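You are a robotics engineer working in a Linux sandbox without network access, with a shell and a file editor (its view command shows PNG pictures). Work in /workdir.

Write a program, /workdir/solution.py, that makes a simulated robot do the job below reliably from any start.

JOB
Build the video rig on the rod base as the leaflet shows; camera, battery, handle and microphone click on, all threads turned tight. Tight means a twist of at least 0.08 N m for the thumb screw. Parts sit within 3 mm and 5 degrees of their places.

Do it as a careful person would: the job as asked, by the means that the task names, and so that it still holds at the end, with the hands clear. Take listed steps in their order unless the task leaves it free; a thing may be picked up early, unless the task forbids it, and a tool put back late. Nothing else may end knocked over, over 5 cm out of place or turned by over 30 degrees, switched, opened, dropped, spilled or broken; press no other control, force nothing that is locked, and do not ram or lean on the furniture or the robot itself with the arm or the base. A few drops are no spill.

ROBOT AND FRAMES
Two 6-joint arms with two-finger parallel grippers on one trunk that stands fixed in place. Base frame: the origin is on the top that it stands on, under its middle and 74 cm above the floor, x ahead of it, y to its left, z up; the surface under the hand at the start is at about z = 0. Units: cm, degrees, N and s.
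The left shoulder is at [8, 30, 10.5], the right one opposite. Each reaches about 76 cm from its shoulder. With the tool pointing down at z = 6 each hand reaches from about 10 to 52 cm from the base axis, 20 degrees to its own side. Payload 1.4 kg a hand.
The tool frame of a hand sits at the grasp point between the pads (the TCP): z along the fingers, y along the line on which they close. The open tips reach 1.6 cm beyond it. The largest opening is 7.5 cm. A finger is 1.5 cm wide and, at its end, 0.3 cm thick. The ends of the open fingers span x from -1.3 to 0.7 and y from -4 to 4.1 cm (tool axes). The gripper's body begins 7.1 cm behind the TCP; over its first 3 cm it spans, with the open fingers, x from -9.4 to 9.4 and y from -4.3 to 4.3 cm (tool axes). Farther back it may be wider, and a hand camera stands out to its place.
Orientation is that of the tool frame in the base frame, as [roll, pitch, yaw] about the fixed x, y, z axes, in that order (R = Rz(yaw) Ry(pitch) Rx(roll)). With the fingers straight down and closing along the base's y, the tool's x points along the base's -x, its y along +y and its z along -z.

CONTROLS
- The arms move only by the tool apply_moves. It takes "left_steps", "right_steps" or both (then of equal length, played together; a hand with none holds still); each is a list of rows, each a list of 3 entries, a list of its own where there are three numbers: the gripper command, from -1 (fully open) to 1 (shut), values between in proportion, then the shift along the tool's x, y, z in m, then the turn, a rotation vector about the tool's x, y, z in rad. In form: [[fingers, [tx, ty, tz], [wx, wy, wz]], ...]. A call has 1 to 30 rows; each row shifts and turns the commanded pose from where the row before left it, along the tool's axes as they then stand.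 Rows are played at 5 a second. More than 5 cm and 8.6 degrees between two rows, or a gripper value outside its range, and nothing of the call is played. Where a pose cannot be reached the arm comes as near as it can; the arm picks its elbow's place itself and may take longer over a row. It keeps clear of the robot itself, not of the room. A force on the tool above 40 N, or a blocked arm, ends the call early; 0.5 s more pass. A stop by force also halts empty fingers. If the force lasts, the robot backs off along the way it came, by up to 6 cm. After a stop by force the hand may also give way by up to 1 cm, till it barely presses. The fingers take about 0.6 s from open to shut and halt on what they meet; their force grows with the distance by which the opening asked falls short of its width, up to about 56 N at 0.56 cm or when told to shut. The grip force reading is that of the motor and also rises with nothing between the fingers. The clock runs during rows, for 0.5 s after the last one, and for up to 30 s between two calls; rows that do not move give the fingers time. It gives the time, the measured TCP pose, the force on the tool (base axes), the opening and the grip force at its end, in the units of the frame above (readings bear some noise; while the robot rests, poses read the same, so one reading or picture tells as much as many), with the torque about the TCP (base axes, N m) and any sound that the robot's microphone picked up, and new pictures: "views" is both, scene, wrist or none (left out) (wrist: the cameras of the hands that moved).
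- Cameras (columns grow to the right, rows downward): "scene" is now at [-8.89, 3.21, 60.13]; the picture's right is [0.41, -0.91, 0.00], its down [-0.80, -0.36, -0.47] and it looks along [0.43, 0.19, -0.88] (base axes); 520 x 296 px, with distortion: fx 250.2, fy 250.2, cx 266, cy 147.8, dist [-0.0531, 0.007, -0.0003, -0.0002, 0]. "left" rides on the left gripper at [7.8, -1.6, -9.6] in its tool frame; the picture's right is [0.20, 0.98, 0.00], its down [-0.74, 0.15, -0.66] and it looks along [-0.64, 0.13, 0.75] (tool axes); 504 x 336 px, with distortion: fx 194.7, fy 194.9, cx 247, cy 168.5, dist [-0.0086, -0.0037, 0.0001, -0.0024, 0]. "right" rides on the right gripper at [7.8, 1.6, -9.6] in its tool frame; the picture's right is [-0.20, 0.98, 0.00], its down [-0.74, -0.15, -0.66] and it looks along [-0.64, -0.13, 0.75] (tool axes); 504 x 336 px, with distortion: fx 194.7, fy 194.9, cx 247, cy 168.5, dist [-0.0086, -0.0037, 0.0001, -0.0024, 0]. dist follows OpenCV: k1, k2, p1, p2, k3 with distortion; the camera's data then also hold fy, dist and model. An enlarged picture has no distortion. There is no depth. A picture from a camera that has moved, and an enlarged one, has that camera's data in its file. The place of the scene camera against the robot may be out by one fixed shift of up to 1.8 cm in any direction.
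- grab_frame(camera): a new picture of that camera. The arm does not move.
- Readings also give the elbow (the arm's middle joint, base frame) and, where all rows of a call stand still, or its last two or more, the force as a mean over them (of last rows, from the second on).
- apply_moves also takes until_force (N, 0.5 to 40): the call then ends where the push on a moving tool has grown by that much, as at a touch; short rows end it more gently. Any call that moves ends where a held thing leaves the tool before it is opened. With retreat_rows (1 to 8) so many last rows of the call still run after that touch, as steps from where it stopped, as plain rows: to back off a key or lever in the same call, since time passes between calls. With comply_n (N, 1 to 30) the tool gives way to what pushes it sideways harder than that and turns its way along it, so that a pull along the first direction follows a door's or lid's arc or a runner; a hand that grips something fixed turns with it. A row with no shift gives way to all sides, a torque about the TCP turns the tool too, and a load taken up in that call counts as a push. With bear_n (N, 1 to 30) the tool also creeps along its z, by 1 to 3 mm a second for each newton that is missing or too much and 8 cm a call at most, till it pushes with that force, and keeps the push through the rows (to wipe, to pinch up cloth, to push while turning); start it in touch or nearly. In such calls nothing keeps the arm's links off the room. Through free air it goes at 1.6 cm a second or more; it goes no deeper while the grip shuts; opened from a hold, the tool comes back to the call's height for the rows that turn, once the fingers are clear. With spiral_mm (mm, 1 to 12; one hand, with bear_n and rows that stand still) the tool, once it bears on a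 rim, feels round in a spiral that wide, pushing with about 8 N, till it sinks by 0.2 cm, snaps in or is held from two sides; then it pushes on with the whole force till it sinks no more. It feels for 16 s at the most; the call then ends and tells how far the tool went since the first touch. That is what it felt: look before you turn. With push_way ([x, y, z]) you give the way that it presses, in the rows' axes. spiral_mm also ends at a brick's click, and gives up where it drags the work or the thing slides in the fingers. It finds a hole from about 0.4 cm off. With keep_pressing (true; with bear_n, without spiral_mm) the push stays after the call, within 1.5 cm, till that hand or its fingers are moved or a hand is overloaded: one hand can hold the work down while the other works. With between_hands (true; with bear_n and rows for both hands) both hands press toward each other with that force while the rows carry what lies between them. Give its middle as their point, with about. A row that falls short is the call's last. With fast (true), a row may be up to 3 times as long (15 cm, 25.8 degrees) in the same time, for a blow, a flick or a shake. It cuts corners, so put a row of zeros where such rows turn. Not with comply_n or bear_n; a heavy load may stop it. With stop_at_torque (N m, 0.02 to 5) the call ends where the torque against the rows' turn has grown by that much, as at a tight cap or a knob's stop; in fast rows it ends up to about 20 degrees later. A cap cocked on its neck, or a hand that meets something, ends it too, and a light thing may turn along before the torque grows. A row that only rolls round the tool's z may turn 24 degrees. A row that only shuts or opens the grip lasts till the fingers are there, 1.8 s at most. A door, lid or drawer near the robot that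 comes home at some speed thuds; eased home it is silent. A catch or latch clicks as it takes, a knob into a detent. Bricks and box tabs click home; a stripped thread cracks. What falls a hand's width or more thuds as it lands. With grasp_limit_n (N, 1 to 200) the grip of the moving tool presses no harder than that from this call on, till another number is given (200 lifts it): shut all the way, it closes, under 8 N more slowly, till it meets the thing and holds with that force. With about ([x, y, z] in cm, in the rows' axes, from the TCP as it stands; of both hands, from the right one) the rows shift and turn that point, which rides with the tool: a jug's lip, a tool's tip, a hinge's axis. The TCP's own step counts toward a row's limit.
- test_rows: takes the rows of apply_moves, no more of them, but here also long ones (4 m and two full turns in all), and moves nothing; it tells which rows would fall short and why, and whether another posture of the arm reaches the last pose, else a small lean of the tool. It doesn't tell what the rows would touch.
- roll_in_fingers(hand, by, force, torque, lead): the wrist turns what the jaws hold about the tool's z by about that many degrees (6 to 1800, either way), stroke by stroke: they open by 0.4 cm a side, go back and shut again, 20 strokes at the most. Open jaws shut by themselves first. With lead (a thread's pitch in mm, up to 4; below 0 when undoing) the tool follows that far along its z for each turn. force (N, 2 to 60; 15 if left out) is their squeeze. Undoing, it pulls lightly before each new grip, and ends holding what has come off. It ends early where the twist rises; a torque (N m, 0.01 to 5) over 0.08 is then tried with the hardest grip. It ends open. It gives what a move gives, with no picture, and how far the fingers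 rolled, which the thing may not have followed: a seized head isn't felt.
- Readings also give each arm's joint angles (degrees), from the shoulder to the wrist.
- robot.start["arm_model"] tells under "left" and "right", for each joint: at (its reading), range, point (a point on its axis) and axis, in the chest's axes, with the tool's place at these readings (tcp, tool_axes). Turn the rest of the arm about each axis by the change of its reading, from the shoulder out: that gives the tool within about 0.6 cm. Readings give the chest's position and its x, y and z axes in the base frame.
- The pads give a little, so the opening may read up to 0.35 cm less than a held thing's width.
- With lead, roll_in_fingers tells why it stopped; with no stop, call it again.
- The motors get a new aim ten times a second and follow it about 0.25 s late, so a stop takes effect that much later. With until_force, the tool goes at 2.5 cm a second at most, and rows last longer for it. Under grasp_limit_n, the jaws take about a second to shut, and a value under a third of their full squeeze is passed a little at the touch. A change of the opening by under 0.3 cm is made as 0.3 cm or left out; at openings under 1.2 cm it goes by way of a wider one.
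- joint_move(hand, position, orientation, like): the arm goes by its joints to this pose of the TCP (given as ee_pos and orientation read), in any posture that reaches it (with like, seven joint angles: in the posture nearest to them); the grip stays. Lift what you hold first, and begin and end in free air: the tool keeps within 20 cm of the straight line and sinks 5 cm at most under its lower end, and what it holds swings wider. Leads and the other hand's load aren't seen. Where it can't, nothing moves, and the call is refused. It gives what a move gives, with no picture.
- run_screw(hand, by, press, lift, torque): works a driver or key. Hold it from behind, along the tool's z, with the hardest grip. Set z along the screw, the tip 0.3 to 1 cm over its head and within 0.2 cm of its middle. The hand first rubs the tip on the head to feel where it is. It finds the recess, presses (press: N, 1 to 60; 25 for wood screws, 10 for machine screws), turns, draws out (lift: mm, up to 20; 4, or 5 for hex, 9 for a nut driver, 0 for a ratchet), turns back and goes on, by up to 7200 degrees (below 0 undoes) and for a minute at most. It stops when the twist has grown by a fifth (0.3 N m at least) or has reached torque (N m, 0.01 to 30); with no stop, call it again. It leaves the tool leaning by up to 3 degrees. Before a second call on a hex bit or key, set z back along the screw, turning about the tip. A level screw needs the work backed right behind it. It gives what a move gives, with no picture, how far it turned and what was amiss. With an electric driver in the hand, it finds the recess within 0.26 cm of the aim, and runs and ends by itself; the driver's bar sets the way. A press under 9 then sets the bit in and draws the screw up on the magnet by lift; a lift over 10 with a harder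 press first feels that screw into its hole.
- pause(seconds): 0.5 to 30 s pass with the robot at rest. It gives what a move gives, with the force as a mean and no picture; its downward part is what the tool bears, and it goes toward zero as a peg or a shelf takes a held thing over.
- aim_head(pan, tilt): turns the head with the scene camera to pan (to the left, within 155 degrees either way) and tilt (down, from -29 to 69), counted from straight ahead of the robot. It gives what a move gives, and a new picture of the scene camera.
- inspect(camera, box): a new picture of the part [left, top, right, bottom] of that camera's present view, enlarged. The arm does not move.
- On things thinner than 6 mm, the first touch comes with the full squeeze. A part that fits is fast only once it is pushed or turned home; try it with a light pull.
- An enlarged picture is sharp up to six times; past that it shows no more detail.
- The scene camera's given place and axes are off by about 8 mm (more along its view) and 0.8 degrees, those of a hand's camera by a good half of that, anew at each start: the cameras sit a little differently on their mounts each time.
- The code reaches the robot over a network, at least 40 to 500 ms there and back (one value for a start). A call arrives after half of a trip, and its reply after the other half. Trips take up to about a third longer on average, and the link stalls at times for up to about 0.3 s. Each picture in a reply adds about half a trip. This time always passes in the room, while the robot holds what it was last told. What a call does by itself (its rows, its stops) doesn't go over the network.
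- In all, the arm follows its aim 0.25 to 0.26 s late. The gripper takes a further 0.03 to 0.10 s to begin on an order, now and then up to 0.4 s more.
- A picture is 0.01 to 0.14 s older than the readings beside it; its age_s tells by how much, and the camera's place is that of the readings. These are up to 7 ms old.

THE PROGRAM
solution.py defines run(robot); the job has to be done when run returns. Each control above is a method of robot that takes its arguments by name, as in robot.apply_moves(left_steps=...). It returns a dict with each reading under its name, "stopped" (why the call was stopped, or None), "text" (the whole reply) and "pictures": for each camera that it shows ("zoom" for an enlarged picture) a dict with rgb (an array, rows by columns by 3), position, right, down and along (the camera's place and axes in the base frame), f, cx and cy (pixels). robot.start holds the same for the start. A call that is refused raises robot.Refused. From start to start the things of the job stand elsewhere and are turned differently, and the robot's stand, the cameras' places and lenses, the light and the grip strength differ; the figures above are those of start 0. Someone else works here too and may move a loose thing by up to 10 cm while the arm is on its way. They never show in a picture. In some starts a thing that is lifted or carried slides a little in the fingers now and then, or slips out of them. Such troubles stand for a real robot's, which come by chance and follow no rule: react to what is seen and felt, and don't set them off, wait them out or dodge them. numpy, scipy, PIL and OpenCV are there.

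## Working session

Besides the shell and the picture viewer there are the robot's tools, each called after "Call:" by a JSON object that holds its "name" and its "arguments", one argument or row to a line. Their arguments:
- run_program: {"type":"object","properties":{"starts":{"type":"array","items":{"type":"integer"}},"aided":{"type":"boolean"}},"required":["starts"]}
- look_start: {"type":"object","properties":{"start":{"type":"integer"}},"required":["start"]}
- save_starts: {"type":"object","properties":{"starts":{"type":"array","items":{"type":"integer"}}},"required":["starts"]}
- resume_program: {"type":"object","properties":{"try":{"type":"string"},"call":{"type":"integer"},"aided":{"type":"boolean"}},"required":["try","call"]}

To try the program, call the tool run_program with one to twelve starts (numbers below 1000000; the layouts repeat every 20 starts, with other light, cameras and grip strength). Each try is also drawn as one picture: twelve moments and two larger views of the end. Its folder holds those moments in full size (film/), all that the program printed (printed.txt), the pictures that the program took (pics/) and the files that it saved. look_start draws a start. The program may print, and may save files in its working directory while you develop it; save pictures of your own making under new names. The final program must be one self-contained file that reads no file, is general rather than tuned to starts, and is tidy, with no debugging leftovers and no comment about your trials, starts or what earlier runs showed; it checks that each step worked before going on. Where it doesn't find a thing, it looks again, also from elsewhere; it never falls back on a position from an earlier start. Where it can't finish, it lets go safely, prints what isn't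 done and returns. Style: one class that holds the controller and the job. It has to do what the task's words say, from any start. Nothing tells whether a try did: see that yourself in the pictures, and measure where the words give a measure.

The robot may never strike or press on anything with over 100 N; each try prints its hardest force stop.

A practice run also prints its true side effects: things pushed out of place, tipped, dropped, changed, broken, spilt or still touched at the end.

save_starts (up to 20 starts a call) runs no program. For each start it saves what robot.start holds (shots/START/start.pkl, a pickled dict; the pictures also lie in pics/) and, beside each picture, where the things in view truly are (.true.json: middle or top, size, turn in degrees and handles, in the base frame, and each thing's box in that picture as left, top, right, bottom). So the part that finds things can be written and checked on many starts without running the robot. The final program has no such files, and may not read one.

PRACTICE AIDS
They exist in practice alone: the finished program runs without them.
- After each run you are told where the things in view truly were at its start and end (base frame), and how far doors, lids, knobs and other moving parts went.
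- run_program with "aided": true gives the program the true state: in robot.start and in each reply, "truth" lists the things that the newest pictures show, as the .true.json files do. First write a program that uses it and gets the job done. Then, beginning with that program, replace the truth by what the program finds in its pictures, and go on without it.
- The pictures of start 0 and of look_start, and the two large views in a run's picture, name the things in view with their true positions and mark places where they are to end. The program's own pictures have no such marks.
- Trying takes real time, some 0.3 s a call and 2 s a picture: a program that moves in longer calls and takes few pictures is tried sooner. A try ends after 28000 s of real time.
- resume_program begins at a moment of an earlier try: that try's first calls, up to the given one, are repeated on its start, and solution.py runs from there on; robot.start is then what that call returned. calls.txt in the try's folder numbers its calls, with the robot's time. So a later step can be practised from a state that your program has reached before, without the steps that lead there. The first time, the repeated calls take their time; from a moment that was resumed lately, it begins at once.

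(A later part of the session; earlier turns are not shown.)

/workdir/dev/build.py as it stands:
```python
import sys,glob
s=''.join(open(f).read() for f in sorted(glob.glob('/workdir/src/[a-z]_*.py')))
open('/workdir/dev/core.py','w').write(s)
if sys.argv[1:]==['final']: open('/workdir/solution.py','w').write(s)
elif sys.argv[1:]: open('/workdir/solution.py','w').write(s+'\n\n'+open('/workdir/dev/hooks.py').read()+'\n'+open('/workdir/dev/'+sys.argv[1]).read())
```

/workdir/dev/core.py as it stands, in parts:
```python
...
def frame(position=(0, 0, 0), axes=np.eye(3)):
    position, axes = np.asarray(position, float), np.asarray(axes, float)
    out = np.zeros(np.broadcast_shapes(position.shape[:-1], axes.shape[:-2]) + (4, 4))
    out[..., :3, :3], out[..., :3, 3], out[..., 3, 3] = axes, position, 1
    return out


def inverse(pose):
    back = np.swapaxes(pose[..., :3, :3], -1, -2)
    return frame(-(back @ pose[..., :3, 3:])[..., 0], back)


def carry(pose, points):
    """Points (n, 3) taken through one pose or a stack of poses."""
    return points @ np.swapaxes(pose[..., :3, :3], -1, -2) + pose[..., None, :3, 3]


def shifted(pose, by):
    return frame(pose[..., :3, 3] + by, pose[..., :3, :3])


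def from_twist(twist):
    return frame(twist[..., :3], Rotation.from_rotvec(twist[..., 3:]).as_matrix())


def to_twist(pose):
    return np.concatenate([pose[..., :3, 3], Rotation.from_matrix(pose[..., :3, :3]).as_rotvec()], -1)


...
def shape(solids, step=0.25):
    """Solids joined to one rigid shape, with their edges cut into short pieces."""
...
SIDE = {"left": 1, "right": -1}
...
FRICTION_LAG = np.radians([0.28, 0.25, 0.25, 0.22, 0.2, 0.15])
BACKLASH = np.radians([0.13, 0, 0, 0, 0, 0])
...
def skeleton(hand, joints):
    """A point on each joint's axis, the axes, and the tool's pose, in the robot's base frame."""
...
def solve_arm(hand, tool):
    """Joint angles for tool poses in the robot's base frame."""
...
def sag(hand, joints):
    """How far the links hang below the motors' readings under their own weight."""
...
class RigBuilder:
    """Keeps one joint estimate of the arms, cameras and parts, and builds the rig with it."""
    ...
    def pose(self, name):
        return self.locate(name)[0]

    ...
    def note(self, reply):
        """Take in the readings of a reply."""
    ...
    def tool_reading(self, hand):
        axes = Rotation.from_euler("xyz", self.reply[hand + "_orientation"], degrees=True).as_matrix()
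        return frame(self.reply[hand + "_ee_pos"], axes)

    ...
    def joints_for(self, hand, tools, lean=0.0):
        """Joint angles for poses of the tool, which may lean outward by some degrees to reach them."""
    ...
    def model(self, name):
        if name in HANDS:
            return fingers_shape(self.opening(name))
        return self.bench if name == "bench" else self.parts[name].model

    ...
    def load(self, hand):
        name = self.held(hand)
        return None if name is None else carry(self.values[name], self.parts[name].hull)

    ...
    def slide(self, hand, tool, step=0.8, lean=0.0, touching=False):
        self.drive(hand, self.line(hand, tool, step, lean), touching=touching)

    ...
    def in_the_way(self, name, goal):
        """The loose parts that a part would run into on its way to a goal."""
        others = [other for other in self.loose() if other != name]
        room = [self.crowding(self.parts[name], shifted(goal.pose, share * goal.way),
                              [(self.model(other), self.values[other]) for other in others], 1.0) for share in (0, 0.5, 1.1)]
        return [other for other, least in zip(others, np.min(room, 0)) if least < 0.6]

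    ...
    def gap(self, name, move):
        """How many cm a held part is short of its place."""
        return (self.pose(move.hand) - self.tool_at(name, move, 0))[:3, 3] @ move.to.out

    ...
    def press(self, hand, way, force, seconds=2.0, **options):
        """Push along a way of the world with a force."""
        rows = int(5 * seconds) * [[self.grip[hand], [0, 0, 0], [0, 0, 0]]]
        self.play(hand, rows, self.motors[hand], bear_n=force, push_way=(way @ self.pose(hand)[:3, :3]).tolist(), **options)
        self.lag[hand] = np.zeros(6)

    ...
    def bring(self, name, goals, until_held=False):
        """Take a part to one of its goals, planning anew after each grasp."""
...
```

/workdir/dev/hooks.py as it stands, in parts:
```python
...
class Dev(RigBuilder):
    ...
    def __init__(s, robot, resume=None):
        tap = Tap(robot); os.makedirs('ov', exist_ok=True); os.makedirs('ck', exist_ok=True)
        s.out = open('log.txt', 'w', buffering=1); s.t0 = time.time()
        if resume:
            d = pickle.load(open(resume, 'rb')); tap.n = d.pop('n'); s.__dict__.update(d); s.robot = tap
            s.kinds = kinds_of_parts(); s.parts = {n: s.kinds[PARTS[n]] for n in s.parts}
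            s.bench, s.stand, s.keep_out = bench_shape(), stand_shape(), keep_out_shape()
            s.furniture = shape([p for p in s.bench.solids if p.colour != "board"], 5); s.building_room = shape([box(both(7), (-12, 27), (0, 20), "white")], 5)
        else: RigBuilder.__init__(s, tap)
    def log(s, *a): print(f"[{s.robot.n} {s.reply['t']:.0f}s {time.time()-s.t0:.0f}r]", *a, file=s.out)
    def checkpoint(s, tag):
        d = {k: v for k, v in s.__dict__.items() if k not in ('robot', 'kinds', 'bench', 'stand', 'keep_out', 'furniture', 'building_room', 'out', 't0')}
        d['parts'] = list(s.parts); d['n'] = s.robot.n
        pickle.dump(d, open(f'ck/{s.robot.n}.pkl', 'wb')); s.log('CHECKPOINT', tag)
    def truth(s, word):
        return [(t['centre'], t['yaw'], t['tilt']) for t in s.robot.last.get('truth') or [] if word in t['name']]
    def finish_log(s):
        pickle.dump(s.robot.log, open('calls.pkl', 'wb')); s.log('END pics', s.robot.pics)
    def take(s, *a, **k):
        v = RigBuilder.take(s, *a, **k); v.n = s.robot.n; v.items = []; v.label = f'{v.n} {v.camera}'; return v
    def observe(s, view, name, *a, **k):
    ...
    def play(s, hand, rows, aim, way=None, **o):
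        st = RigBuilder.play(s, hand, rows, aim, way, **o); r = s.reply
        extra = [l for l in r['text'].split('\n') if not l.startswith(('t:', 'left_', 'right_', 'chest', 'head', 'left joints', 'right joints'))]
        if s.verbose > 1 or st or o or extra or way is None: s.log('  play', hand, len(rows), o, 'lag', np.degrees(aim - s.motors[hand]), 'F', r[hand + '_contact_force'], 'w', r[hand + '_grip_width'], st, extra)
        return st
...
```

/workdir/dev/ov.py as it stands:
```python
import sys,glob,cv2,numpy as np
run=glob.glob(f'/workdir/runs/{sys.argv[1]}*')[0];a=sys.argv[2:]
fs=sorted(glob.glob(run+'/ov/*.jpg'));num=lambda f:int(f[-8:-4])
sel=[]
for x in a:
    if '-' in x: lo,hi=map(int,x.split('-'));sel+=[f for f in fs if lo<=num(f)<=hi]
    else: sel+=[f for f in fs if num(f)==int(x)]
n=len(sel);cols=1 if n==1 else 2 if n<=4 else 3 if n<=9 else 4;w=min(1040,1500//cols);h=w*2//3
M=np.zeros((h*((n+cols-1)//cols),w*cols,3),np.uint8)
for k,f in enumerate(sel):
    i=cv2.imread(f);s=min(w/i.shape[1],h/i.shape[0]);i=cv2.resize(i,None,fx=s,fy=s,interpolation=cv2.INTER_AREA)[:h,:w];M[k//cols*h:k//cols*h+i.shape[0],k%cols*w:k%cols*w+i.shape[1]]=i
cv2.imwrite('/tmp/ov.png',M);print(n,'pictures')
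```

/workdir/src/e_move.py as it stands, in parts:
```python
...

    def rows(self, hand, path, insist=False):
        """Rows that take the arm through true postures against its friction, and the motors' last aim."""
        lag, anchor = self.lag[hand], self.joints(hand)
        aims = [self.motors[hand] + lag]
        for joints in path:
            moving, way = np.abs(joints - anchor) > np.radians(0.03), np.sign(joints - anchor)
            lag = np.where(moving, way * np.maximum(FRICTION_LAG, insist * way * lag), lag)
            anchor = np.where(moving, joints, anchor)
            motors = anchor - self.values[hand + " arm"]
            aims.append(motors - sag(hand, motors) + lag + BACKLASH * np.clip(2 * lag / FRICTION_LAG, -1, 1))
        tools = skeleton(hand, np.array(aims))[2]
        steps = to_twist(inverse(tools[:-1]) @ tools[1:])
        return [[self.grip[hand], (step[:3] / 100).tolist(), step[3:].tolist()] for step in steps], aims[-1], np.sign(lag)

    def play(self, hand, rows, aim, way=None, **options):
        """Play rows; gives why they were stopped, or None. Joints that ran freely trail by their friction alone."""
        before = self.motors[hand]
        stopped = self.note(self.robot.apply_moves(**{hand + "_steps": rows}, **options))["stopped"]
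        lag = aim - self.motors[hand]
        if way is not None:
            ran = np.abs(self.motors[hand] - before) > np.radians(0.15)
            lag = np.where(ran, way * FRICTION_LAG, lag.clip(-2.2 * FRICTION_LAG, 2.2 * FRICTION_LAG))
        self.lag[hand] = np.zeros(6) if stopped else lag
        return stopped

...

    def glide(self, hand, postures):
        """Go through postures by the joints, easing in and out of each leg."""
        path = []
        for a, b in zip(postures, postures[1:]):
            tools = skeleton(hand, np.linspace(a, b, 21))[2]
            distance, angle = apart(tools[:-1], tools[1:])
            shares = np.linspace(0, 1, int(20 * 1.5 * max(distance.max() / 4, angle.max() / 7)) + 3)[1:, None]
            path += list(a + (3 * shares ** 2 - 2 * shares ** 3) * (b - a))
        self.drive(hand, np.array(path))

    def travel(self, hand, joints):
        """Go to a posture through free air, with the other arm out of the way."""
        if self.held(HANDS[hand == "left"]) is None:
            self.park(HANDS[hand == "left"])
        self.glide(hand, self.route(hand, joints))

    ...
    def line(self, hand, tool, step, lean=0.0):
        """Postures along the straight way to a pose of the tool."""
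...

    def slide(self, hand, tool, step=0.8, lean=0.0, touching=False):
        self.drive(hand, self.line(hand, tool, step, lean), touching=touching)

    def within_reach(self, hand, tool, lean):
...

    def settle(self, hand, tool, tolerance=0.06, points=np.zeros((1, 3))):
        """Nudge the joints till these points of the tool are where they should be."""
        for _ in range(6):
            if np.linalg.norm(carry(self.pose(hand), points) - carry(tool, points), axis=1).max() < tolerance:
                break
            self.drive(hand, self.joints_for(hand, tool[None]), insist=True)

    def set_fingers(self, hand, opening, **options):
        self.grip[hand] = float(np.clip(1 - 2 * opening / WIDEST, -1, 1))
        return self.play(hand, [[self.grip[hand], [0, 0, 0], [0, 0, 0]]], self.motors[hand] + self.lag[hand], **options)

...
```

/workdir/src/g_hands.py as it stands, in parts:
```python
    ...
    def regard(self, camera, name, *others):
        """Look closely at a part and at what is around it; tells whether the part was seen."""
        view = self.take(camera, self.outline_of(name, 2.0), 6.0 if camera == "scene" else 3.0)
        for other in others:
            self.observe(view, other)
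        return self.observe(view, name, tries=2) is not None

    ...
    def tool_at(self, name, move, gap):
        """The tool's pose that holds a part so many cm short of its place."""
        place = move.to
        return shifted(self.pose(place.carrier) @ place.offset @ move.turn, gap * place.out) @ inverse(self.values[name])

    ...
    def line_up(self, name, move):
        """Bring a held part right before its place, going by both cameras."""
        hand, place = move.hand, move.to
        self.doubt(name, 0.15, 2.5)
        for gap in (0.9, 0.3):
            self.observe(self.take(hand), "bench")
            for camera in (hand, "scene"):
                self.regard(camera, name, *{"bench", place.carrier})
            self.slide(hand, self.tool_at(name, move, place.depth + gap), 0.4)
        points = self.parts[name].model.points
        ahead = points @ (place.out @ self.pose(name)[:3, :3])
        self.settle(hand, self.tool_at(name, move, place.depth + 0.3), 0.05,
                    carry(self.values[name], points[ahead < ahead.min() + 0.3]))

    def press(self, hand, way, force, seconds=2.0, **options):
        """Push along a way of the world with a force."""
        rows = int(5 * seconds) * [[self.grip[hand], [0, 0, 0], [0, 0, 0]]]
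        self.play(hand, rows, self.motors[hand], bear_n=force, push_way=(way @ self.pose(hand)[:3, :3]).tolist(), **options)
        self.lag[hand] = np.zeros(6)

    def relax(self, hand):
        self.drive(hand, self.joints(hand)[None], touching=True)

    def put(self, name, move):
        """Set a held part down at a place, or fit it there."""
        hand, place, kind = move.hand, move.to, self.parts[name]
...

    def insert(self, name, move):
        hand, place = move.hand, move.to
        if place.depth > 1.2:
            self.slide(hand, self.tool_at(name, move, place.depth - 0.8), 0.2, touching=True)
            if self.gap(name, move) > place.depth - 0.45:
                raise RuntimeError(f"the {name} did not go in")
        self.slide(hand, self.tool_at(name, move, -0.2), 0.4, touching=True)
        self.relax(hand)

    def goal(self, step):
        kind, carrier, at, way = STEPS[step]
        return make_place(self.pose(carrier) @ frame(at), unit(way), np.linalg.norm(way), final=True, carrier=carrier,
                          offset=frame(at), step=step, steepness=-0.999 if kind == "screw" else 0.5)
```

```bash
cd /workdir/dev; cat > t18.py <<'E'
import pickle,sys,glob
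from core import *
np.set_printoptions(suppress=True, linewidth=200, precision=2)
L=pickle.load(open(glob.glob(f'../runs/{sys.argv[1]}*')[0]+'/calls.pkl','rb'));lo,hi=int(sys.argv[2]),int(sys.argv[3]);hand=sys.argv[4]
def reading(r): return frame(r[hand+'_ee_pos'],Rotation.from_euler('xyz',r[hand+'_orientation'],degrees=True).as_matrix())
def mot(r):
    a=np.radians(r[hand+"_joint angles"])[[0,1,3,4,5,6]]-[0,0,0,0,np.pi/2,0];a[[0,4,5]]*=-SIDE[hand];return a,solve_arm(hand,reading(r))
prev=None
for n,name,k,r in L:
    if hand+'_ee_pos' not in r: continue
    if prev is not None and lo<=n<=hi and hand+'_steps' in k:
        T=reading(prev);T0=T.copy()
        for g,t,w in k[hand+'_steps']: T=T@from_twist(np.r_[np.array(t)*100,w])
        print(n,len(k[hand+'_steps']),'cmd',np.degrees(solve_arm(hand,T)-solve_arm(hand,T0)),'got',np.degrees(mot(r)[1]-mot(prev)[1]),np.degrees(mot(r)[0]-mot(prev)[0]),'dx cmd',(T-T0)[:3,3],'got',(reading(r)-T0)[:3,3])
    prev=r
E
python3 t18.py 025 68 80 left; python3 t18.py 025 98 110 left; cd ..; python3 dev/ov.py 025 96-102
```

```text
69 1 cmd [-0.42 -0.62  0.88 -0.46  0.5  -0.  ] got [-0.47 -0.39  0.66 -0.43  0.36  0.03] [-0.4 -0.3  0.6 -0.4  0.3  0.1] dx cmd [-0.33 -0.24 -0.1 ] got [-0.24 -0.26 -0.11]
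73 2 cmd [-0.97  1.18 -1.27  0.01  0.21 -1.3 ] got [-1.08  0.77 -0.79  0.01  0.01 -0.78] [-1.1  0.7 -0.7 -0.1  0.  -0.8] dx cmd [ 0.27 -0.75 -0.07] got [ 0.11 -0.66 -0.05]
74 1 cmd [ 0.94 -0.56 -0.01  0.43  0.19 -0.28] got [ 0.63 -0.01 -0.17  0.26  0.27 -0.46] [ 0.6  0.  -0.2  0.4  0.3 -0.5] dx cmd [-0.01  0.44  0.26] got [0.01 0.23 0.06]
75 1 cmd [-1.06 -0.05  0.66 -0.73 -0.49  0.5 ] got [-0.75 -0.25  0.49 -0.65 -0.31  0.14] [-0.8 -0.2  0.4 -0.7 -0.3  0.1] dx cmd [-0.11 -0.34 -0.22] got [-0.04 -0.28 -0.08]
76 1 cmd [ 1.09  0.66 -0.78  0.83  0.6   0.08] got [ 0.78  0.17 -0.38  0.64  0.52  0.3 ] [ 0.8  0.2 -0.4  0.7  0.5  0.3] dx cmd [ 0.11  0.34 -0.02] got [0.01 0.26 0.06]
77 1 cmd [-1.09  0.01  0.6  -0.72 -0.71 -0.52] got [-0.68  0.26 -0.02 -0.21 -0.31 -0.29] [-0.6  0.2  0.1 -0.3 -0.3 -0.3] dx cmd [-0.15 -0.31 -0.21] got [-0.02 -0.27 -0.1 ]
78 1 cmd [ 0.93 -0.74  0.06  0.    0.01  0.37] got [ 0.45 -0.43  0.18 -0.11 -0.4   0.14] [ 0.4 -0.4  0.2 -0.2 -0.4  0.2] dx cmd [0.21 0.42 0.31] got [0.12 0.32 0.15]
79 1 cmd [-0.87  0.66 -0.63  0.58  0.79 -0.39] got [-0.47 -0.01  0.06  0.04  0.5  -0.46] [-0.5  0.   0.   0.2  0.6 -0.5] dx cmd [-0.22 -0.64 -0.09] got [-0.21 -0.33 -0.05]
80 6 cmd [-1.72  0.95 -1.14  0.15 -0.56 -1.5 ] got [-1.5   1.36 -1.55  0.53 -0.25 -1.2 ] [-1.5  1.2 -1.4  0.4 -0.3 -1.1] dx cmd [ 0.12 -0.87  0.04] got [ 0.16 -0.86  0.  ]
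99 1 cmd [-0.17 -0.15 -0.   -0.67  0.79 -0.2 ] got [-0.43 -0.25  0.24 -0.68  0.24 -0.47] [-0.4 -0.4  0.3 -0.6  0.2 -0.6] dx cmd [ 0.03 -0.42 -0.02] got [-0.03 -0.32 -0.03]
103 2 cmd [-0.94  2.15 -1.75 -0.02 -0.74 -0.98] got [-0.41  1.48 -1.35 -0.12 -0.01 -0.24] [-0.4  1.6 -1.4 -0.2  0.  -0.2] dx cmd [ 0.37 -0.72  0.21] got [ 0.33 -0.6   0.17]
104 1 cmd [-0.54  0.1   0.62  0.57 -0.33 -0.76] got [-0.68  0.23  0.1   0.34 -0.49 -1.04] [-0.7  0.3  0.1  0.3 -0.5 -1. ] dx cmd [-0.47  0.3  -0.36] got [-0.25  0.01 -0.12]
105 1 cmd [ 0.97 -0.64  0.   -0.63  0.58  0.54] got [ 0.61 -0.    0.04 -0.4   0.19  0.17] [ 0.6 -0.2  0.1 -0.3  0.2  0.2] dx cmd [0.32 0.   0.2 ] got [ 0.17  0.09 -0.01]
106 1 cmd [-1.02 -0.05 -0.5   0.6   0.01  0.07] got [-0.71 -0.68  0.11  0.07  0.04  0.2 ] [-0.6 -0.5  0.1  0.   0.1  0.2] dx cmd [-0.13 -0.41  0.21] got [-0.12 -0.26  0.17]
107 1 cmd [ 1.02  1.04 -0.16  0.13 -0.43 -0.43] got [ 0.65  0.82 -0.15  0.09 -0.15 -0.34] [ 0.5  0.7 -0.2  0.2 -0.3 -0.4] dx cmd [ 0.15  0.52 -0.23] got [ 0.08  0.3  -0.2 ]
108 1 cmd [-0.95 -0.73  0.    0.01  0.53  0.53] got [-0.84 -0.28 -0.    0.16  0.12  0.13] [-0.8 -0.2 -0.1  0.1  0.2  0.1] dx cmd [-0.16 -0.51  0.19] got [-0.17 -0.31  0.07]
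109 1 cmd [ 1.26 -0.    0.52 -0.57 -0.    0.11] got [ 0.88  0.07  0.03 -0.24 -0.01  0.21] [ 0.8  0.1  0.2 -0.3 -0.1  0.2] dx cmd [ 0.17  0.51 -0.2 ] got [ 0.21  0.27 -0.01]
110 6 cmd [-3.07  2.95 -2.17  0.6  -1.15 -2.52] got [-2.32  2.51 -1.9   1.5  -1.7  -2.35] [-2.3  2.5 -1.9  1.5 -1.7 -2.3] dx cmd [-0.13 -1.37  0.07] got [-0.17 -0.65  0.12]
6 pictures
```

```bash
cd /workdir; python3 - <<'E'
p='dev/hooks.py';s=open(p).read()
s=s.replace("""            d = pickle.load(open(resume, 'rb')); tap.n = d.pop('n'); s.__dict__.update(d); s.robot = tap
""","""            d = pickle.load(open(resume, 'rb')); tap.n = d.pop('n'); s.__dict__.update(d); s.robot = tap
            s.lenses = {k: dict(v, rgb=np.zeros(v['rgb'], np.uint8)) if isinstance(v['rgb'], tuple) else v for k, v in s.lenses.items()}
""")
s=s.replace("""        pickle.dump(d, open(f'ck/{s.robot.n}.pkl', 'wb')); s.log('CHECKPOINT', tag)
""","""        d['lenses'] = {k: dict(v, rgb=np.shape(v['rgb'])) for k, v in s.lenses.items()}; d['reply'] = dict(s.reply, pictures={})
        pickle.dump(d, open(f'ck/{s.robot.n}.pkl', 'wb'))
        if tag: s.log('CHECKPOINT', tag)
    def put(s, name, move):
        s.move, s.name = move, name; s.log('PUT', name, move.hand, move.to.step, to_twist(move.to.pose)); return RigBuilder.put(s, name, move)
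    def pick(s, name, move):
        s.move, s.name = move, name; s.log('PICK', name, move.hand, 'w', move.width, 'grasp', move.grasp[:3, 3], move.grasp[:3, 2]); return RigBuilder.pick(s, name, move)
""")
s=s.replace("""        st = RigBuilder.play(s, hand""","""        if s.margin < 2: s.checkpoint('')
        st = RigBuilder.play(s, hand""")
s=s.replace("""    def finish_log(s):
""","""    def finish_log(s):
        s.checkpoint('end')
""")
open(p,'w').write(s)
E
cat > dev/x3.py <<'E'
def run(robot):
    j=Dev(robot,'/workdir/runs/025_start4/ck/86.pkl')
    try:
        for step,name in (('near rod','rod 1'),):
            goal=j.goal(step)
            try: j.bring(name,[goal])
            except RuntimeError as e:
                j.log(e);m=j.move
                j.press(m.hand,-Y,10,1.0,spiral_mm=3);j.log(j.gap(name,m),j.reply['text'])
                j.note(j.robot.pause(seconds=1));j.log(j.gap(name,m),j.reply['left_contact_force'])
    finally: j.finish_log()
E
python3 dev/build.py x3.py
```

```text
(no output)
```

Call:
{"name": "resume_program", "arguments": {
  "try": "025_start4",
  "call": 86,
  "aided": true
}}

```text
start 4: the program ran to its end; ended at 268 s after 27 calls; force stops 0; side effects: rig base is still touched; rig rod1 is still touched; picture: runs/026_start4/film.png
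truly, at the start (base frame, cm): rig rod middle [30.8, 23.0, 1.5], turned -28.0 degrees; rig rod middle [45.2, 46.9, 1.5], turned -52.0 degrees; lens support middle [32.6, 50.3, 2.8], turned -83.0 degrees; matte box hood middle [29.8, 38.0, 6.1], turned 159.0 degrees; orange filter slide middle [43.0, 22.8, 5.8], turned -90.0 degrees; green filter slide middle [43.0, 17.2, 5.8], turned -90.0 degrees; thumb screw middle [41.5, -3.2, 1.8], turned -156.0 degrees; thumb screw middle [45.6, 27.6, 1.8], turned -127.0 degrees; box camera middle [22.2, -22.0, 3.6], turned 15.0 degrees; block battery middle [46.1, -29.0, 2.8], turned 169.0 degrees; top handle middle [46.7, -13.8, 2.1], turned 172.0 degrees; rig microphone middle [48.2, 4.2, 2.0], turned -97.0 degrees; white lead middle [42.0, -38.0, 0.3]; green lead middle [42.0, -41.5, 0.3]; yellow lead middle [42.0, -45.0, 0.3]; white plug middle [25.0, -38.0, 0.6], turned -90.0 degrees
truly, at the end (base frame, cm): rig rod middle [33.0, 12.5, 3.0], turned -90.0 degrees; rig rod middle [27.0, 12.5, 3.0], turned -90.0 degrees; lens support middle [32.6, 50.3, 2.8], turned -83.0 degrees; matte box hood middle [29.8, 38.0, 6.1], turned 159.0 degrees; orange filter slide middle [43.0, 22.8, 5.8], turned -90.0 degrees; green filter slide middle [43.0, 17.2, 5.8], turned -90.0 degrees; thumb screw middle [41.5, -3.3, 1.8], turned -156.0 degrees; thumb screw middle [45.6, 27.5, 1.8], turned -127.0 degrees; box camera middle [22.2, -22.0, 3.6], turned 16.0 degrees; block battery middle [46.1, -29.0, 2.8], turned 171.0 degrees; top handle middle [46.7, -13.8, 2.1], turned 172.0 degrees; rig microphone middle [48.2, 4.2, 2.0], turned -97.0 degrees; video rig work board middle [35.5, 8.5, 1.5], turned -90.0 degrees; rod base middle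 [30.0, 2.0, 2.8], turned -90.0 degrees; video rig leaflet middle [63.5, 14.7, 13.3], turned -90.0 degrees
```

```bash
cd /workdir; tail -42 runs/026_start4/log.txt | cut -c1-420
```

```text
[95 240s 20r]   route left 3 nodes 0.3s to [-47. -21. 149.  31. -20.  48.]
[97 247s 27r]   see left:bench share 0.94 n 236 surprise 2.1 moved 0.11cm 0.2deg off 0.1px
[98 247s 28r]   see left:bench share 0.95 n 268 surprise 0.3 moved 0.01cm 0.1deg off 0.1px
[98 247s 28r]   see left:rod 1 share 0.89 n 92 surprise 0.4 moved 0.11cm 0.6deg off 0.0px
[99 247s 29r]   see scene:bench share 1.00 n 188 surprise 0.8 moved 0.02cm 0.0deg off 0.2px
[99 247s 29r]   see scene:rod 1 FAILED n 21
[101 249s 31r]   see left:bench share 0.91 n 239 surprise 4.5 moved 0.07cm 0.0deg off 0.4px
[102 249s 31r]   see left:bench share 0.94 n 275 surprise 1.7 moved 0.03cm 0.0deg off 0.4px
[102 249s 31r]   see left:rod 1 share 0.89 n 92 surprise 0.0 moved 0.01cm 0.0deg off 0.0px
[103 249s 32r]   see scene:bench share 1.02 n 182 surprise 0.3 moved 0.00cm 0.0deg off 0.1px
[103 249s 32r]   see scene:rod 1 share 0.75 n 26 surprise 1.1 moved 0.03cm 0.1deg off 0.2px
[110 255s 38r]   settle 0.10->0.13 in 6
[111 257s 40r]   play left 6 {} lag [-0.21  0.4  -0.3  -0.96  0.98  0.03] F [-1.0, 2.5, 0.9] w 1.36 None []
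[111 257s 40r] the rod 1 did not go in
[112 267s 58r]   play left 5 {'bear_n': 10, 'push_way': [-0.9999267225674844, 0.007146131013817034, -0.009771504847384586], 'spiral_mm': 3} lag [  9.43 -16.07  13.08  -5.55   5.02  12.11] F [0.2, 6.8, -0.2] w 1.36 None ['the left tool went since the first touch: [0.02, -5.25, -0.26]']
[112 267s 58r] -0.34792680242848806 t: 266.8
left_ee_pos: [26.55, 13.93, 3.84]
left_orientation: [150.4, -4.4, 93.2]
left_contact_force: [0.2, 6.8, -0.2]
left_mean force: [-0.18, 6.34, -0.25]
left_wrist_torque: [-0.04, -0.11, 0.01]
left_grip_width: 1.36
left_grip_force: 56.9
left_joint angles: [60.1, -0.6, 0.0, 132.1, 38.0, 118.1, -30.5]
left_elbow: [6.91, 28.5, 36.89]
right_ee_pos: [-17.66, -71.79, 19.48]
right_orientation: [-176.5, 37.2, 62.7]
right_contact_force: [0.0, 0.9, -0.4]
right_mean force: [0.33, 0.44, -0.18]
right_wrist_torque: [0.0, 0.06, 0.01]
right_grip_width: 7.49
right_grip_force: 0.1
right_joint angles: [-118.5, 23.8, 0.0, 64.8, 54.2, 92.8, -0.9]
right_elbow: [-0.0, -41.1, 34.69]
left joints allow a turn about the tool's z of: [90.0, -160.0]
the left tool went since the first touch: [0.02, -5.25, -0.26]
chest position: [0.01, -0.0, 10.49]
chest axes: [[1.0, 0.0, 0.0], [0.0, 1.0, 0.0], [0.0, 0.0, 1.0]]
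head pan, tilt: [0.0, 55.0]
[113 268s 61r] -0.372936635766283 [0.3, 7.1, -0.5]
[113 268s 61r] CHECKPOINT end
[113 268s 61r] END pics 8
```

```bash
cd /workdir; cat > dev/x4.py <<'E'
def run(robot):
    j=Dev(robot,'/workdir/runs/025_start4/ck/86.pkl');h='left';rng=np.random.default_rng(1)
    try:
        j.slide(h,shifted(j.pose(h),4*Z))
        q0=j.motors[h].copy();cmd=q0+j.lag[h]
        def go(aims):
            nonlocal cmd
            T=skeleton(h,np.vstack([cmd,aims]))[2];st=to_twist(inverse(T[:-1])@T[1:]);cmd=aims[-1]
            j.note(j.robot.apply_moves(left_steps=[[j.grip[h],(s[:3]/100).tolist(),s[3:].tolist()] for s in st]))
            return np.r_[np.degrees(j.motors[h]-cmd),(j.tool_reading(h)-skeleton(h,cmd)[2])[:3,3]]
        pat=np.array([1,1,-1,1,1,1])*FRICTION_LAG
        for label,wave in (('plain',np.zeros(2)),('alt8 x2.5',2.5*np.linspace(1,0,9)*(-1)**np.arange(9)),('alt8 x1.6',1.6*np.linspace(1,0,9)*(-1)**np.arange(9)),('slow x2',np.repeat(2*np.linspace(1,0,8)*(-1)**np.arange(8),2)),('alt16 x2',2*np.linspace(1,0,17)*(-1)**np.arange(17))):
            E=[]
            for t in range(7):
                q=q0+np.radians(.6)*rng.standard_normal(6)
                E.append(go(q+wave[:,None]*pat))
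            E=np.array(E);j.log(label,'mean',E.mean(0),'sd',E.std(0))
    finally: j.finish_log()
E
python3 dev/build.py x4.py
```

```text
(no output)
```

Call:
{"name": "resume_program", "arguments": {
  "try": "025_start4",
  "call": 86
}}

```text
start 4: the program ran to its end; ended at 322 s after 36 calls; force stops 0; side effects: none; picture: runs/027_start4/film.png
truly, at the start (base frame, cm): rig rod middle [30.8, 23.0, 1.5], turned -28.0 degrees; rig rod middle [45.2, 46.9, 1.5], turned -52.0 degrees; lens support middle [32.6, 50.3, 2.8], turned -83.0 degrees; matte box hood middle [29.8, 38.0, 6.1], turned 159.0 degrees; orange filter slide middle [43.0, 22.8, 5.8], turned -90.0 degrees; green filter slide middle [43.0, 17.2, 5.8], turned -90.0 degrees; thumb screw middle [41.5, -3.2, 1.8], turned -156.0 degrees; thumb screw middle [45.6, 27.6, 1.8], turned -127.0 degrees; box camera middle [22.2, -22.0, 3.6], turned 15.0 degrees; block battery middle [46.1, -29.0, 2.8], turned 169.0 degrees; top handle middle [46.7, -13.8, 2.1], turned 172.0 degrees; rig microphone middle [48.2, 4.2, 2.0], turned -97.0 degrees; white lead middle [42.0, -38.0, 0.3]; green lead middle [42.0, -41.5, 0.3]; yellow lead middle [42.0, -45.0, 0.3]; white plug middle [25.0, -38.0, 0.6], turned -90.0 degrees
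truly, at the end (base frame, cm): rig rod middle [33.0, 12.6, 3.0], turned -90.0 degrees; rig rod middle [45.2, 46.9, 1.5], turned -52.0 degrees; matte box hood middle [29.8, 38.0, 6.1], turned 159.0 degrees; orange filter slide middle [43.0, 22.8, 5.8], turned -90.0 degrees; green filter slide middle [43.0, 17.2, 5.8], turned -90.0 degrees; thumb screw middle [41.5, -3.2, 1.8], turned -156.0 degrees; thumb screw middle [45.6, 27.6, 1.8], turned -127.0 degrees; box camera middle [22.1, -22.0, 3.6], turned 16.0 degrees; block battery middle [46.1, -29.0, 2.8], turned 169.0 degrees; top handle middle [46.7, -13.8, 2.1], turned 172.0 degrees; rig microphone middle [48.2, 4.2, 2.0], turned -97.0 degrees; video rig work board middle [35.5, 8.5, 1.5], turned -90.0 degrees; rod base middle [30.0, 2.0, 2.8], turned -90.0 degrees; video rig leaflet middle [63.5, 14.7, 13.3], turned -90.0 degrees; blue lead middle [42.0, 56.0, 0.3]
```

```bash
cd /workdir; cat runs/027_start4/log.txt | cut -c1-220
```

```text
[94 234s 8r] plain mean [-0.14 -0.1   0.4  -0.2  -0.06 -0.23 -0.11 -0.01 -0.13] sd [0.13 0.18 0.21 0.21 0.25 0.18 0.1  0.06 0.17]
[101 251s 17r] alt8 x2.5 mean [-0.22 -0.18  0.31 -0.25  0.06 -0.28 -0.11 -0.1  -0.06] sd [0.02 0.07 0.07 0.07 0.09 0.07 0.03 0.03 0.02]
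[108 267s 27r] alt8 x1.6 mean [-0.2  -0.1   0.36 -0.24  0.11 -0.25 -0.13 -0.09 -0.12] sd [0.07 0.15 0.11 0.07 0.11 0.13 0.04 0.05 0.07]
[115 294s 42r] slow x2 mean [-0.22  0.02  0.13 -0.21  0.02 -0.38 -0.06 -0.13 -0.09] sd [0.06 0.06 0.09 0.1  0.11 0.05 0.03 0.02 0.03]
[122 322s 58r] alt16 x2 mean [-0.22 -0.01  0.07 -0.16 -0.02 -0.3  -0.05 -0.11 -0.04] sd [0.04 0.08 0.06 0.03 0.1  0.09 0.02 0.02 0.02]
[122 322s 58r] CHECKPOINT end
[122 322s 58r] END pics 0
```

```bash
cd /workdir/dev; cat > t19.py <<'E'
import pickle,sys,glob
from core import *
np.set_printoptions(suppress=True, linewidth=200, precision=3)
for run,hand in (('027','left'),('027','right'),('024','left')):
    L=pickle.load(open(glob.glob(f'../runs/{run}*')[0]+'/calls.pkl','rb'))
    def reading(r): return frame(r[hand+'_ee_pos'],Rotation.from_euler('xyz',r[hand+'_orientation'],degrees=True).as_matrix())
    E=[];Q=[];P=[]
    for n,name,k,r in L:
        if hand+'_ee_pos' not in r: continue
        a=np.radians(r[hand+"_joint angles"])[[0,1,3,4,5,6]]-[0,0,0,0,np.pi/2,0];a[[0,4,5]]*=-SIDE[hand]
        T=skeleton(hand,a)[2];E.append(np.r_[(T-reading(r))[:3,3],np.degrees(to_twist(inverse(T)@reading(r))[3:])]);Q.append(np.degrees(a-solve_arm(hand,reading(r))));P.append(np.r_[r[hand+'_ee_pos'],r[hand+'_orientation'],np.degrees(a)])
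    print(run,hand,'mean',np.mean(E,0),'sd',np.std(E,0),'\n  dq sd',np.std(Q,0),'mean',np.mean(Q,0))
    if hand=='right': print(np.array(P)[:6])
E
python3 t19.py
```

```text
027 left mean [ 0.002 -0.003  0.027  0.003 -0.012 -0.001] sd [0.019 0.02  0.019 0.052 0.044 0.057] 
  dq sd [0.036 0.047 0.057 0.052 0.039 0.046] mean [-0.007  0.012 -0.074  0.067 -0.012 -0.006]
027 right mean [-0.008  0.028  0.029 -0.021 -0.01  -0.008] sd [0.026 0.008 0.026 0.022 0.055 0.048] 
  dq sd [0.038 0.054 0.079 0.073 0.035 0.041] mean [-0.021 -0.022 -0.041  0.072  0.008 -0.008]
[[ -17.63  -71.79   19.49 -176.5    37.2    62.8  -118.4    23.7    64.9    54.2     2.8    -1.  ]
 [ -17.63  -71.79   19.49 -176.5    37.2    62.8  -118.4    23.7    64.9    54.2     2.8    -1.  ]
 [ -17.63  -71.79   19.49 -176.5    37.2    62.8  -118.4    23.7    64.9    54.2     2.8    -1.  ]
 [ -17.63  -71.79   19.49 -176.5    37.2    62.8  -118.4    23.7    64.9    54.2     2.8    -1.  ]
 [ -17.63  -71.79   19.49 -176.5    37.2    62.8  -118.4    23.7    64.9    54.2     2.8    -1.  ]
 [ -17.63  -71.79   19.49 -176.5    37.2    62.8  -118.4    23.7    64.8    54.2     2.8    -1.  ]]
024 left mean [ 0.007 -0.002  0.031  0.004 -0.005  0.007] sd [0.02  0.02  0.024 0.046 0.054 0.054] 
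  dq sd [0.03  0.051 0.062 0.056 0.039 0.044] mean [ 0.006  0.013 -0.091  0.08  -0.01  -0.002]
```

```bash
cd /workdir; python3 - <<'E'
p='src/e_move.py';s=open(p).read()
a=s.index("    def rows(self");b=s.index("    def glide(")
s=s[:a]+'''    def rows(self, hand, path, lags):
        """Rows that aim the motors by some lags beyond true postures, and the motors' last aim."""
        motors = path - self.values[hand + " arm"]
        aims = motors - sag(hand, motors) + lags + BACKLASH * np.clip(2 * lags / FRICTION_LAG, -1, 1)
        tools = skeleton(hand, np.vstack([self.motors[hand] + self.lag[hand], aims]))[2]
        steps = to_twist(inverse(tools[:-1]) @ tools[1:])
        return [[self.grip[hand], (step[:3] / 100).tolist(), step[3:].tolist()] for step in steps], aims[-1]

    def play(self, hand, rows, aim, **options):
        """Play rows and keep track of how far the motors trail their aim."""
        stopped = self.note(self.robot.apply_moves(**{hand + "_steps": rows}, **options))["stopped"]
        self.lag[hand] = np.zeros(6) if stopped else aim - self.motors[hand]
        if stopped:
            raise RuntimeError(f"the {hand} arm was stopped: {stopped}")

    def drive(self, hand, path):
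        """Go through postures in free air, where each joint that runs trails by its friction."""
        for piece in np.array_split(path, -(-len(path) // 30)):
            before, anchor, lags = self.motors[hand], self.joints(hand), [self.lag[hand].clip(-FRICTION_LAG, FRICTION_LAG)]
            for joints in piece:
                moving = np.abs(joints - anchor) > np.radians(0.03)
                lags.append(np.where(moving, np.sign(joints - anchor) * FRICTION_LAG, lags[-1]))
                anchor = np.where(moving, joints, anchor)
            self.play(hand, *self.rows(hand, piece, np.array(lags[1:])))
            ran = np.abs(self.motors[hand] - before) > np.radians(0.15)
            self.lag[hand] = np.where(ran, lags[-1], self.lag[hand].clip(-1.5 * FRICTION_LAG, 1.5 * FRICTION_LAG))

    def shake(self, hand, path, strength=2.5):
        """Go through postures with a tremble that frees the joints of friction and fades at the end."""
        points, axes, tool = skeleton(hand, path[-1])
        signs = np.array(list(itertools.product((1, -1), repeat=6))) * FRICTION_LAG
        pattern = signs[np.linalg.norm(signs @ np.cross(axes, tool[:3, 3] + 2 * tool[:3, 2] - points), axis=1)[:32].argmin()]
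        wave = np.r_[np.ones(len(path) - 1), np.linspace(1, 0, 10)][::-1] * (-1) ** np.arange(len(path) + 9)
        self.play(hand, *self.rows(hand, np.vstack([path] + 9 * [path[-1]]), strength * np.outer(wave[::-1], pattern)))

'''+s[b:]
s=s.replace('''    def slide(self, hand, tool, step=0.8, lean=0.0, touching=False):
        self.drive(hand, self.line(hand, tool, step, lean), touching=touching)
''','''    def slide(self, hand, tool, step=0.8, lean=0.0):
        self.drive(hand, self.line(hand, tool, step, lean))
''')
a=s.index("    def settle(self");b=s.index("    def set_fingers(")
s=s[:a]+'''    def settle(self, hand, tool, tolerance=0.06, points=np.zeros((1, 3))):
        """Shake the arm in free air till these points of the tool are where they should be."""
        for _ in range(3):
            self.shake(hand, self.joints_for(hand, tool[None]))
            self.lag[hand] = np.zeros(6)
            if np.linalg.norm(carry(self.pose(hand), points) - carry(tool, points), axis=1).max() < tolerance:
                break

'''+s[b:]
s=s.replace('''        return self.play(hand, [[self.grip''','''        self.play(hand, [[self.grip''')
open(p,'w').write(s)
p='src/g_hands.py';s=open(p).read()
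s=s.replace('''        for gap in (0.9, 0.3):
            self.observe(self.take(hand), "bench")
            for camera in (hand, "scene"):
                self.regard(camera, name, *{"bench", place.carrier})
            self.slide(hand, self.tool_at(name, move, place.depth + gap), 0.4)
        points = self.parts[name].model.points
        ahead = points @ (place.out @ self.pose(name)[:3, :3])
        self.settle(hand, self.tool_at(name, move, place.depth + 0.3), 0.05,
                    carry(self.values[name], points[ahead < ahead.min() + 0.3]))
''','''        points = self.parts[name].model.points
        ahead = points @ (place.out @ self.pose(name)[:3, :3])
        for gap, tolerance in ((0.6, 1.0), (0.4, 0.06)):
            self.observe(self.take(hand), "bench")
            for camera in (hand, "scene"):
                self.regard(camera, name, *{"bench", place.carrier})
            self.settle(hand, self.tool_at(name, move, place.depth + gap), tolerance,
                        carry(self.values[name], points[ahead < ahead.min() + 0.3]))
''')
a=s.index("    def relax(self");b=s.index("    def put(")
s=s[:a]+'''    def relax(self, hand):
        """Take the aim back to where the arm is, so that it no longer pushes."""
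        self.play(hand, *self.rows(hand, np.array(2 * [self.joints(hand)]), np.zeros(6)))

'''+s[b:]
a=s.index("    def insert(self");b=s.index("    def goal(")
s=s[:a]+'''    def advance(self, name, move, gap, step=0.2, strength=1.5):
        """Ease a held part toward its place, and give the gap that is left."""
        self.shake(move.hand, self.line(move.hand, self.tool_at(name, move, gap), step), strength)
        return self.gap(name, move)

    def insert(self, name, move):
        hand, place = move.hand, move.to
        if place.depth > 1.2 and self.advance(name, move, place.depth - 0.8) > place.depth - 0.45:
            raise RuntimeError(f"the {name} did not go in")
        self.advance(name, move, -0.2, 0.4)
        self.relax(hand)

'''+s[b:]
open(p,'w').write(s)
p='dev/hooks.py';s=open(p).read()
a=s.index("    def play(s");b=s.index("    def settle(")
s=s[:a]+'''    def play(s, hand, rows, aim, **o):
        if s.margin < 2: s.checkpoint('')
        try: RigBuilder.play(s, hand, rows, aim, **o)
        finally:
            r = s.reply; extra = s.extra()
            if s.verbose > 1 or o or extra or not np.any([row[1] for row in rows]): s.log('  play', hand, len(rows), {k: np.round(v, 2).tolist() for k, v in o.items()}, 'lag', np.degrees(aim - s.motors[hand]), 'F', r[hand + '_contact_force'], 'w', r[hand + '_grip_width'], extra)
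    def extra(s): return [l for l in s.reply['text'].split('\\n') if not l.startswith(('t:', 'left_', 'right_', 'chest', 'head', 'left joints', 'right joints'))]
    def advance(s, name, move, gap, *a, **k):
        g = RigBuilder.advance(s, name, move, gap, *a, **k); h = move.hand; e = s.pose(h) @ inverse(s.tool_at(name, move, g))
        s.log(f'  advance to {gap:.2f} got {g:.2f} lag', np.degrees(s.lag[h]), 'F', s.reply[h + '_contact_force'], 'side', (s.pose(h) - s.tool_at(name, move, g))[:3, 3], np.degrees(to_twist(e)[3:])); return g
'''+s[b:]
open(p,'w').write(s)
E
cat > dev/x3.py <<'E'
def run(robot):
    j=Dev(robot,'/workdir/runs/025_start4/ck/86.pkl')
    try:
        for step,name in (('near rod','rod 1'),):
            goal=j.goal(step);j.log('in way',j.in_the_way(name,goal))
            j.bring(name,[goal]);j.placed[step]=name;j.log('DONE',step,to_twist(j.pose(name)));j.checkpoint(step)
        name='thumb screw 1';goal=j.goal('far thumb screw')
        m=j.bring(name,[goal],True);j.checkpoint('screw held')
        j.travel(m.hand, j.joints_for(m.hand, j.tool_at(name, m, goal.depth + 1.5)))
        j.line_up(name,m);j.move=m;j.name=name;j.checkpoint('screw lined')
    finally: j.finish_log()
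E
python3 dev/build.py x3.py
```

```text
(no output)
```

Call:
{"name": "resume_program", "arguments": {
  "try": "025_start4",
  "call": 86
}}

```text
start 4: the program crashed; ended at 395 s after 77 calls; force stops 0; side effects: none; picture: runs/028_start4/film.png
truly, at the start (base frame, cm): rig rod middle [30.8, 23.0, 1.5], turned -28.0 degrees; rig rod middle [45.2, 46.9, 1.5], turned -52.0 degrees; lens support middle [32.6, 50.3, 2.8], turned -83.0 degrees; matte box hood middle [29.8, 38.0, 6.1], turned 159.0 degrees; orange filter slide middle [43.0, 22.8, 5.8], turned -90.0 degrees; green filter slide middle [43.0, 17.2, 5.8], turned -90.0 degrees; thumb screw middle [41.5, -3.2, 1.8], turned -156.0 degrees; thumb screw middle [45.6, 27.6, 1.8], turned -127.0 degrees; box camera middle [22.2, -22.0, 3.6], turned 15.0 degrees; block battery middle [46.1, -29.0, 2.8], turned 169.0 degrees; top handle middle [46.7, -13.8, 2.1], turned 172.0 degrees; rig microphone middle [48.2, 4.2, 2.0], turned -97.0 degrees; white lead middle [42.0, -38.0, 0.3]; green lead middle [42.0, -41.5, 0.3]; yellow lead middle [42.0, -45.0, 0.3]; white plug middle [25.0, -38.0, 0.6], turned -90.0 degrees
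truly, at the end (base frame, cm): rig rod middle [33.0, 12.6, 3.0], turned -90.0 degrees; rig rod middle [27.0, 12.7, 3.0], turned -90.0 degrees; lens support middle [32.6, 50.3, 2.8], turned -83.0 degrees; matte box hood middle [29.8, 38.0, 6.1], turned 159.0 degrees; orange filter slide middle [43.0, 22.8, 5.8], turned -90.0 degrees; green filter slide middle [43.0, 17.2, 5.8], turned -90.0 degrees; thumb screw middle [41.5, -3.2, 1.8], turned -156.0 degrees; thumb screw middle [43.1, 5.2, 2.2], turned -82.0 degrees; box camera middle [22.2, -22.0, 3.6], turned 16.0 degrees; block battery middle [46.1, -29.0, 2.8], turned 170.0 degrees; top handle middle [46.7, -13.8, 2.1], turned 172.0 degrees; rig microphone middle [48.2, 4.2, 2.0], turned -97.0 degrees; video rig work board middle [35.5, 8.5, 1.5], turned -90.0 degrees; rod base middle [30.0, 2.0, 2.8], turned -90.0 degrees; video rig leaflet middle [63.5, 14.7, 13.3], turned -90.0 degrees
Traceback (most recent call last):
  File "solution.py", line 1817, in run
    m=j.bring(name,[goal],True);j.checkpoint('screw held')
  File "solution.py", line 1700, in bring
    self.pick(name, moves[0])
    ~~~~~~~~~^^^^^^^^^^^^^^^^
  File "solution.py", line 1758, in pick
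    s.move, s.name = move, name; s.log('PICK', name, move.hand, 'w', move.width, 'grasp', move.grasp[:3, 3], move.grasp[:3, 2]); return RigBuilder.pick(s, name, move)
                                                                                                                                        ~~~~~~~~~~~~~~~^^^^^^^^^^^^^^^
  File "solution.py", line 1591, in pick
    raise RuntimeError(f"the {name} is not where it was")
RuntimeError: the thumb screw 1 is not where it was
```

```bash
cd /workdir; cat runs/028_start4/log.txt | cut -c1-220 | grep -v "bench share"
```

```text
[86 223s 3r] in way []
[86 223s 5r] PLAN rod 1 2.2s 0>l30:1.5
[86 223s 5r] PICK rod 1 left w 1.5 grasp [ 0.  -1.5  1. ] [ 0. -0. -1.]
[87 229s 8r]   play left 1 {} lag [ 0.31 -0.19 -0.13  0.21  0.39  0.23] F [-0.5, -0.7, -0.6] w 2.57 []
[87 229s 8r]   route left 3 nodes 0.3s to [19. 40. 66. 75. -1. 70.]
[89 233s 12r]   see left:rod 1 share 0.83 n 143 surprise 6.1 moved 0.33cm 1.7deg off 0.1px
[91 235s 14r]   see left:rod 1 share 0.86 n 146 surprise 0.4 moved 0.07cm 0.2deg off 0.0px
[93 240s 18r]   settle 0.16->0.05 in 1
[94 241s 20r]   play left 1 {} lag [-0.01  0.01 -0.   -0.    0.   -0.01] F [0.0, 0.2, 0.0] w 1.36 []
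[95 242s 25r] PLAN rod 1 2.2s 0>l30:0.2
[95 242s 25r] PUT rod 1 left near rod [-3.  10.5  3.   0.   0.   0. ]
[95 242s 25r]   route left 3 nodes 0.7s to [-47. -21. 149.  31. -21.  48.]
[98 250s 34r]   see left:rod 1 share 0.89 n 91 surprise 0.5 moved 0.14cm 0.3deg off 0.0px
[99 250s 35r]   see scene:rod 1 FAILED n 17
[100 253s 37r]   settle 0.86->0.13 in 1
[102 253s 39r]   see left:rod 1 share 0.89 n 93 surprise 0.1 moved 0.01cm 0.1deg off 0.0px
[103 253s 39r]   see scene:rod 1 FAILED n 15
[106 262s 46r]   settle 0.33->0.03 in 3
[107 265s 51r]   advance to 4.70 got 4.81 lag [-0.18  0.09 -0.02 -0.03 -0.05 -0.22] F [0.2, -0.5, -0.5] side [0.06 0.   0.02] [0.04 0.   0.1 ]
[108 270s 59r]   advance to -0.20 got 0.13 lag [-0.19  0.08 -0.17 -0.27  0.31 -0.13] F [0.8, 0.0, -0.7] side [0.07 0.   0.01] [ 0.49 -0.11  0.31]
[110 272s 62r]   play left 1 {} lag [ 0.08  0.05 -0.14  0.24  0.22 -0.04] F [-0.7, 0.1, -1.2] w 2.57 []
[112 274s 63r]   see left:rod 1 share 0.69 n 79 surprise 19.8 moved 0.54cm 6.0deg off 0.1px
[113 274s 64r]   see scene:rod 1 FAILED n 0
[113 274s 64r] DONE near rod [-2.68 10.45  2.51  0.81 -0.15 -3.01]
[113 274s 64r] CHECKPOINT near rod
[113 274s 68r] PLAN thumb screw 1 4.6s 20>lH rS45 l0:5.2
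[113 274s 68r] PICK thumb screw 1 left w 0.46 grasp [-1.17 -0.31 -0.8 ] [ 0.93  0.25 -0.26]
[114 280s 71r]   play left 1 {} lag [-0.12 -0.09 -0.2   0.04 -0.   -0.27] F [0.3, 0.4, -0.3] w 1.6 []
[114 280s 71r]   route left 3 nodes 0.8s to [ 3. 38. 68. 73. 21. 39.]
[116 286s 75r]   see left:thumb screw 1 share 0.97 n 88 surprise 0.9 moved 0.06cm 1.1deg off 0.0px
[118 288s 77r]   see left:thumb screw 1 share 0.98 n 84 surprise 0.1 moved 0.02cm 0.3deg off 0.0px
[121 295s 80r]   settle 0.10->0.06 in 2
[122 296s 81r]   play left 1 {} lag [ 0.01 -0.01  0.02 -0.   -0.05  0.01] F [-0.1, -0.1, -0.2] w 0.31 []
[123 298s 84r] PLAN thumb screw 1 0.8s 20>lH rS45 l0:2.5
[123 298s 84r]   route left 3 nodes 0.8s to [-27.  40.  73.  44.  61. -87.]
[126 308s 93r]   see left:thumb screw 1 share 0.98 n 70 surprise 0.7 moved 0.12cm 2.1deg off 0.0px
[127 308s 94r]   see scene:thumb screw 1 share 1.00 n 65 surprise 2.7 moved 0.07cm 0.9deg off 0.1px
[127 308s 94r] PICK thumb screw 1 right w 1.9 grasp [0.71 0.   1.56] [-0.71  0.   -0.71]
[128 310s 95r]   play right 1 {} lag [-0.28  0.27 -1.01  0.65 -0.17  0.2 ] F [-0.5, -1.7, 0.2] w 3.0 []
[128 310s 95r]   route right 2 nodes 0.1s to [ 34. -26. 134.   5.  -2. -24.]
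[131 321s 104r]   see right:bench FAILED n 0
[131 321s 104r]   see right:thumb screw 1 share 1.01 n 86 surprise 5.5 moved 0.26cm 1.5deg off 0.1px
[133 323s 106r]   see right:bench FAILED n 0
[133 323s 106r]   see right:thumb screw 1 share 0.99 n 91 surprise 1.2 moved 0.12cm 0.7deg off 0.1px
[135 327s 110r]   settle 0.09->0.08 in 1
[136 328s 111r]   play right 1 {} lag [-0.1  -0.   -0.02  0.04 -0.1  -0.02] F [-0.5, -0.2, 0.0] w 1.76 []
[137 329s 112r]   play left 1 {} lag [-0.27  0.3   0.1  -0.1   0.21  0.09] F [0.4, 0.8, 1.1] w 1.48 []
[138 331s 114r] PLAN thumb screw 1 0.8s 70>rS45 l0:1.2
[138 331s 114r] PUT thumb screw 1 right None [13.    6.5   2.47  0.    0.    0.  ]
[138 331s 114r]   route left 2 nodes 0.1s to [120.  25.  65.  55.   0.   0.]
[140 344s 126r]   route right 2 nodes 0.1s to [ 38.  38.  75.  35. -34. -41.]
[143 347s 131r]   see right:thumb screw 1 share 1.04 n 73 surprise 0.2 moved 0.07cm 0.5deg off 0.0px
[144 347s 132r]   see scene:thumb screw 1 FAILED n 3
[145 351s 134r]   settle 1.11->0.17 in 1
[147 351s 135r]   see right:thumb screw 1 share 1.04 n 75 surprise 0.1 moved 0.01cm 0.1deg off 0.0px
[148 351s 136r]   see scene:thumb screw 1 FAILED n 3
[151 359s 145r]   settle 0.11->0.10 in 3
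[152 362s 150r]   advance to -0.20 got 1.08 lag [ 0.13  1.06  0.54 -0.36  0.92 -0.27] F [1.2, 0.6, 2.9] side [0.12 0.14 0.  ] [ 1.39 -0.26  0.06]
[154 364s 153r]   play right 1 {} lag [ 0.    0.04  0.1  -0.04 -0.05  0.05] F [0.7, 1.5, 0.0] w 2.96 []
[156 366s 154r]   see right:thumb screw 1 FAILED n 97
[157 366s 155r]   see scene:thumb screw 1 FAILED n 81
[157 366s 157r] PLAN thumb screw 1 1.5s 1>l0:1.2
[157 366s 157r] PICK thumb screw 1 left w 1.9 grasp [0.   0.   1.85] [ 0.  0. -1.]
[158 369s 158r]   play left 1 {} lag [ 0.3  -0.25 -0.24 -0.33 -0.1   0.03] F [0.2, -0.7, -0.4] w 3.0 []
[158 369s 158r]   route right 2 nodes 0.1s to [-120.   25.   65.   55.    0.    0.]
[160 382s 166r]   route left 3 nodes 0.4s to [-36.  37.  65.  80.  -1.  99.]
[163 395s 174r]   see left:thumb screw 1 FAILED n 71
[163 395s 174r] CHECKPOINT end
[163 395s 174r] END pics 25
```

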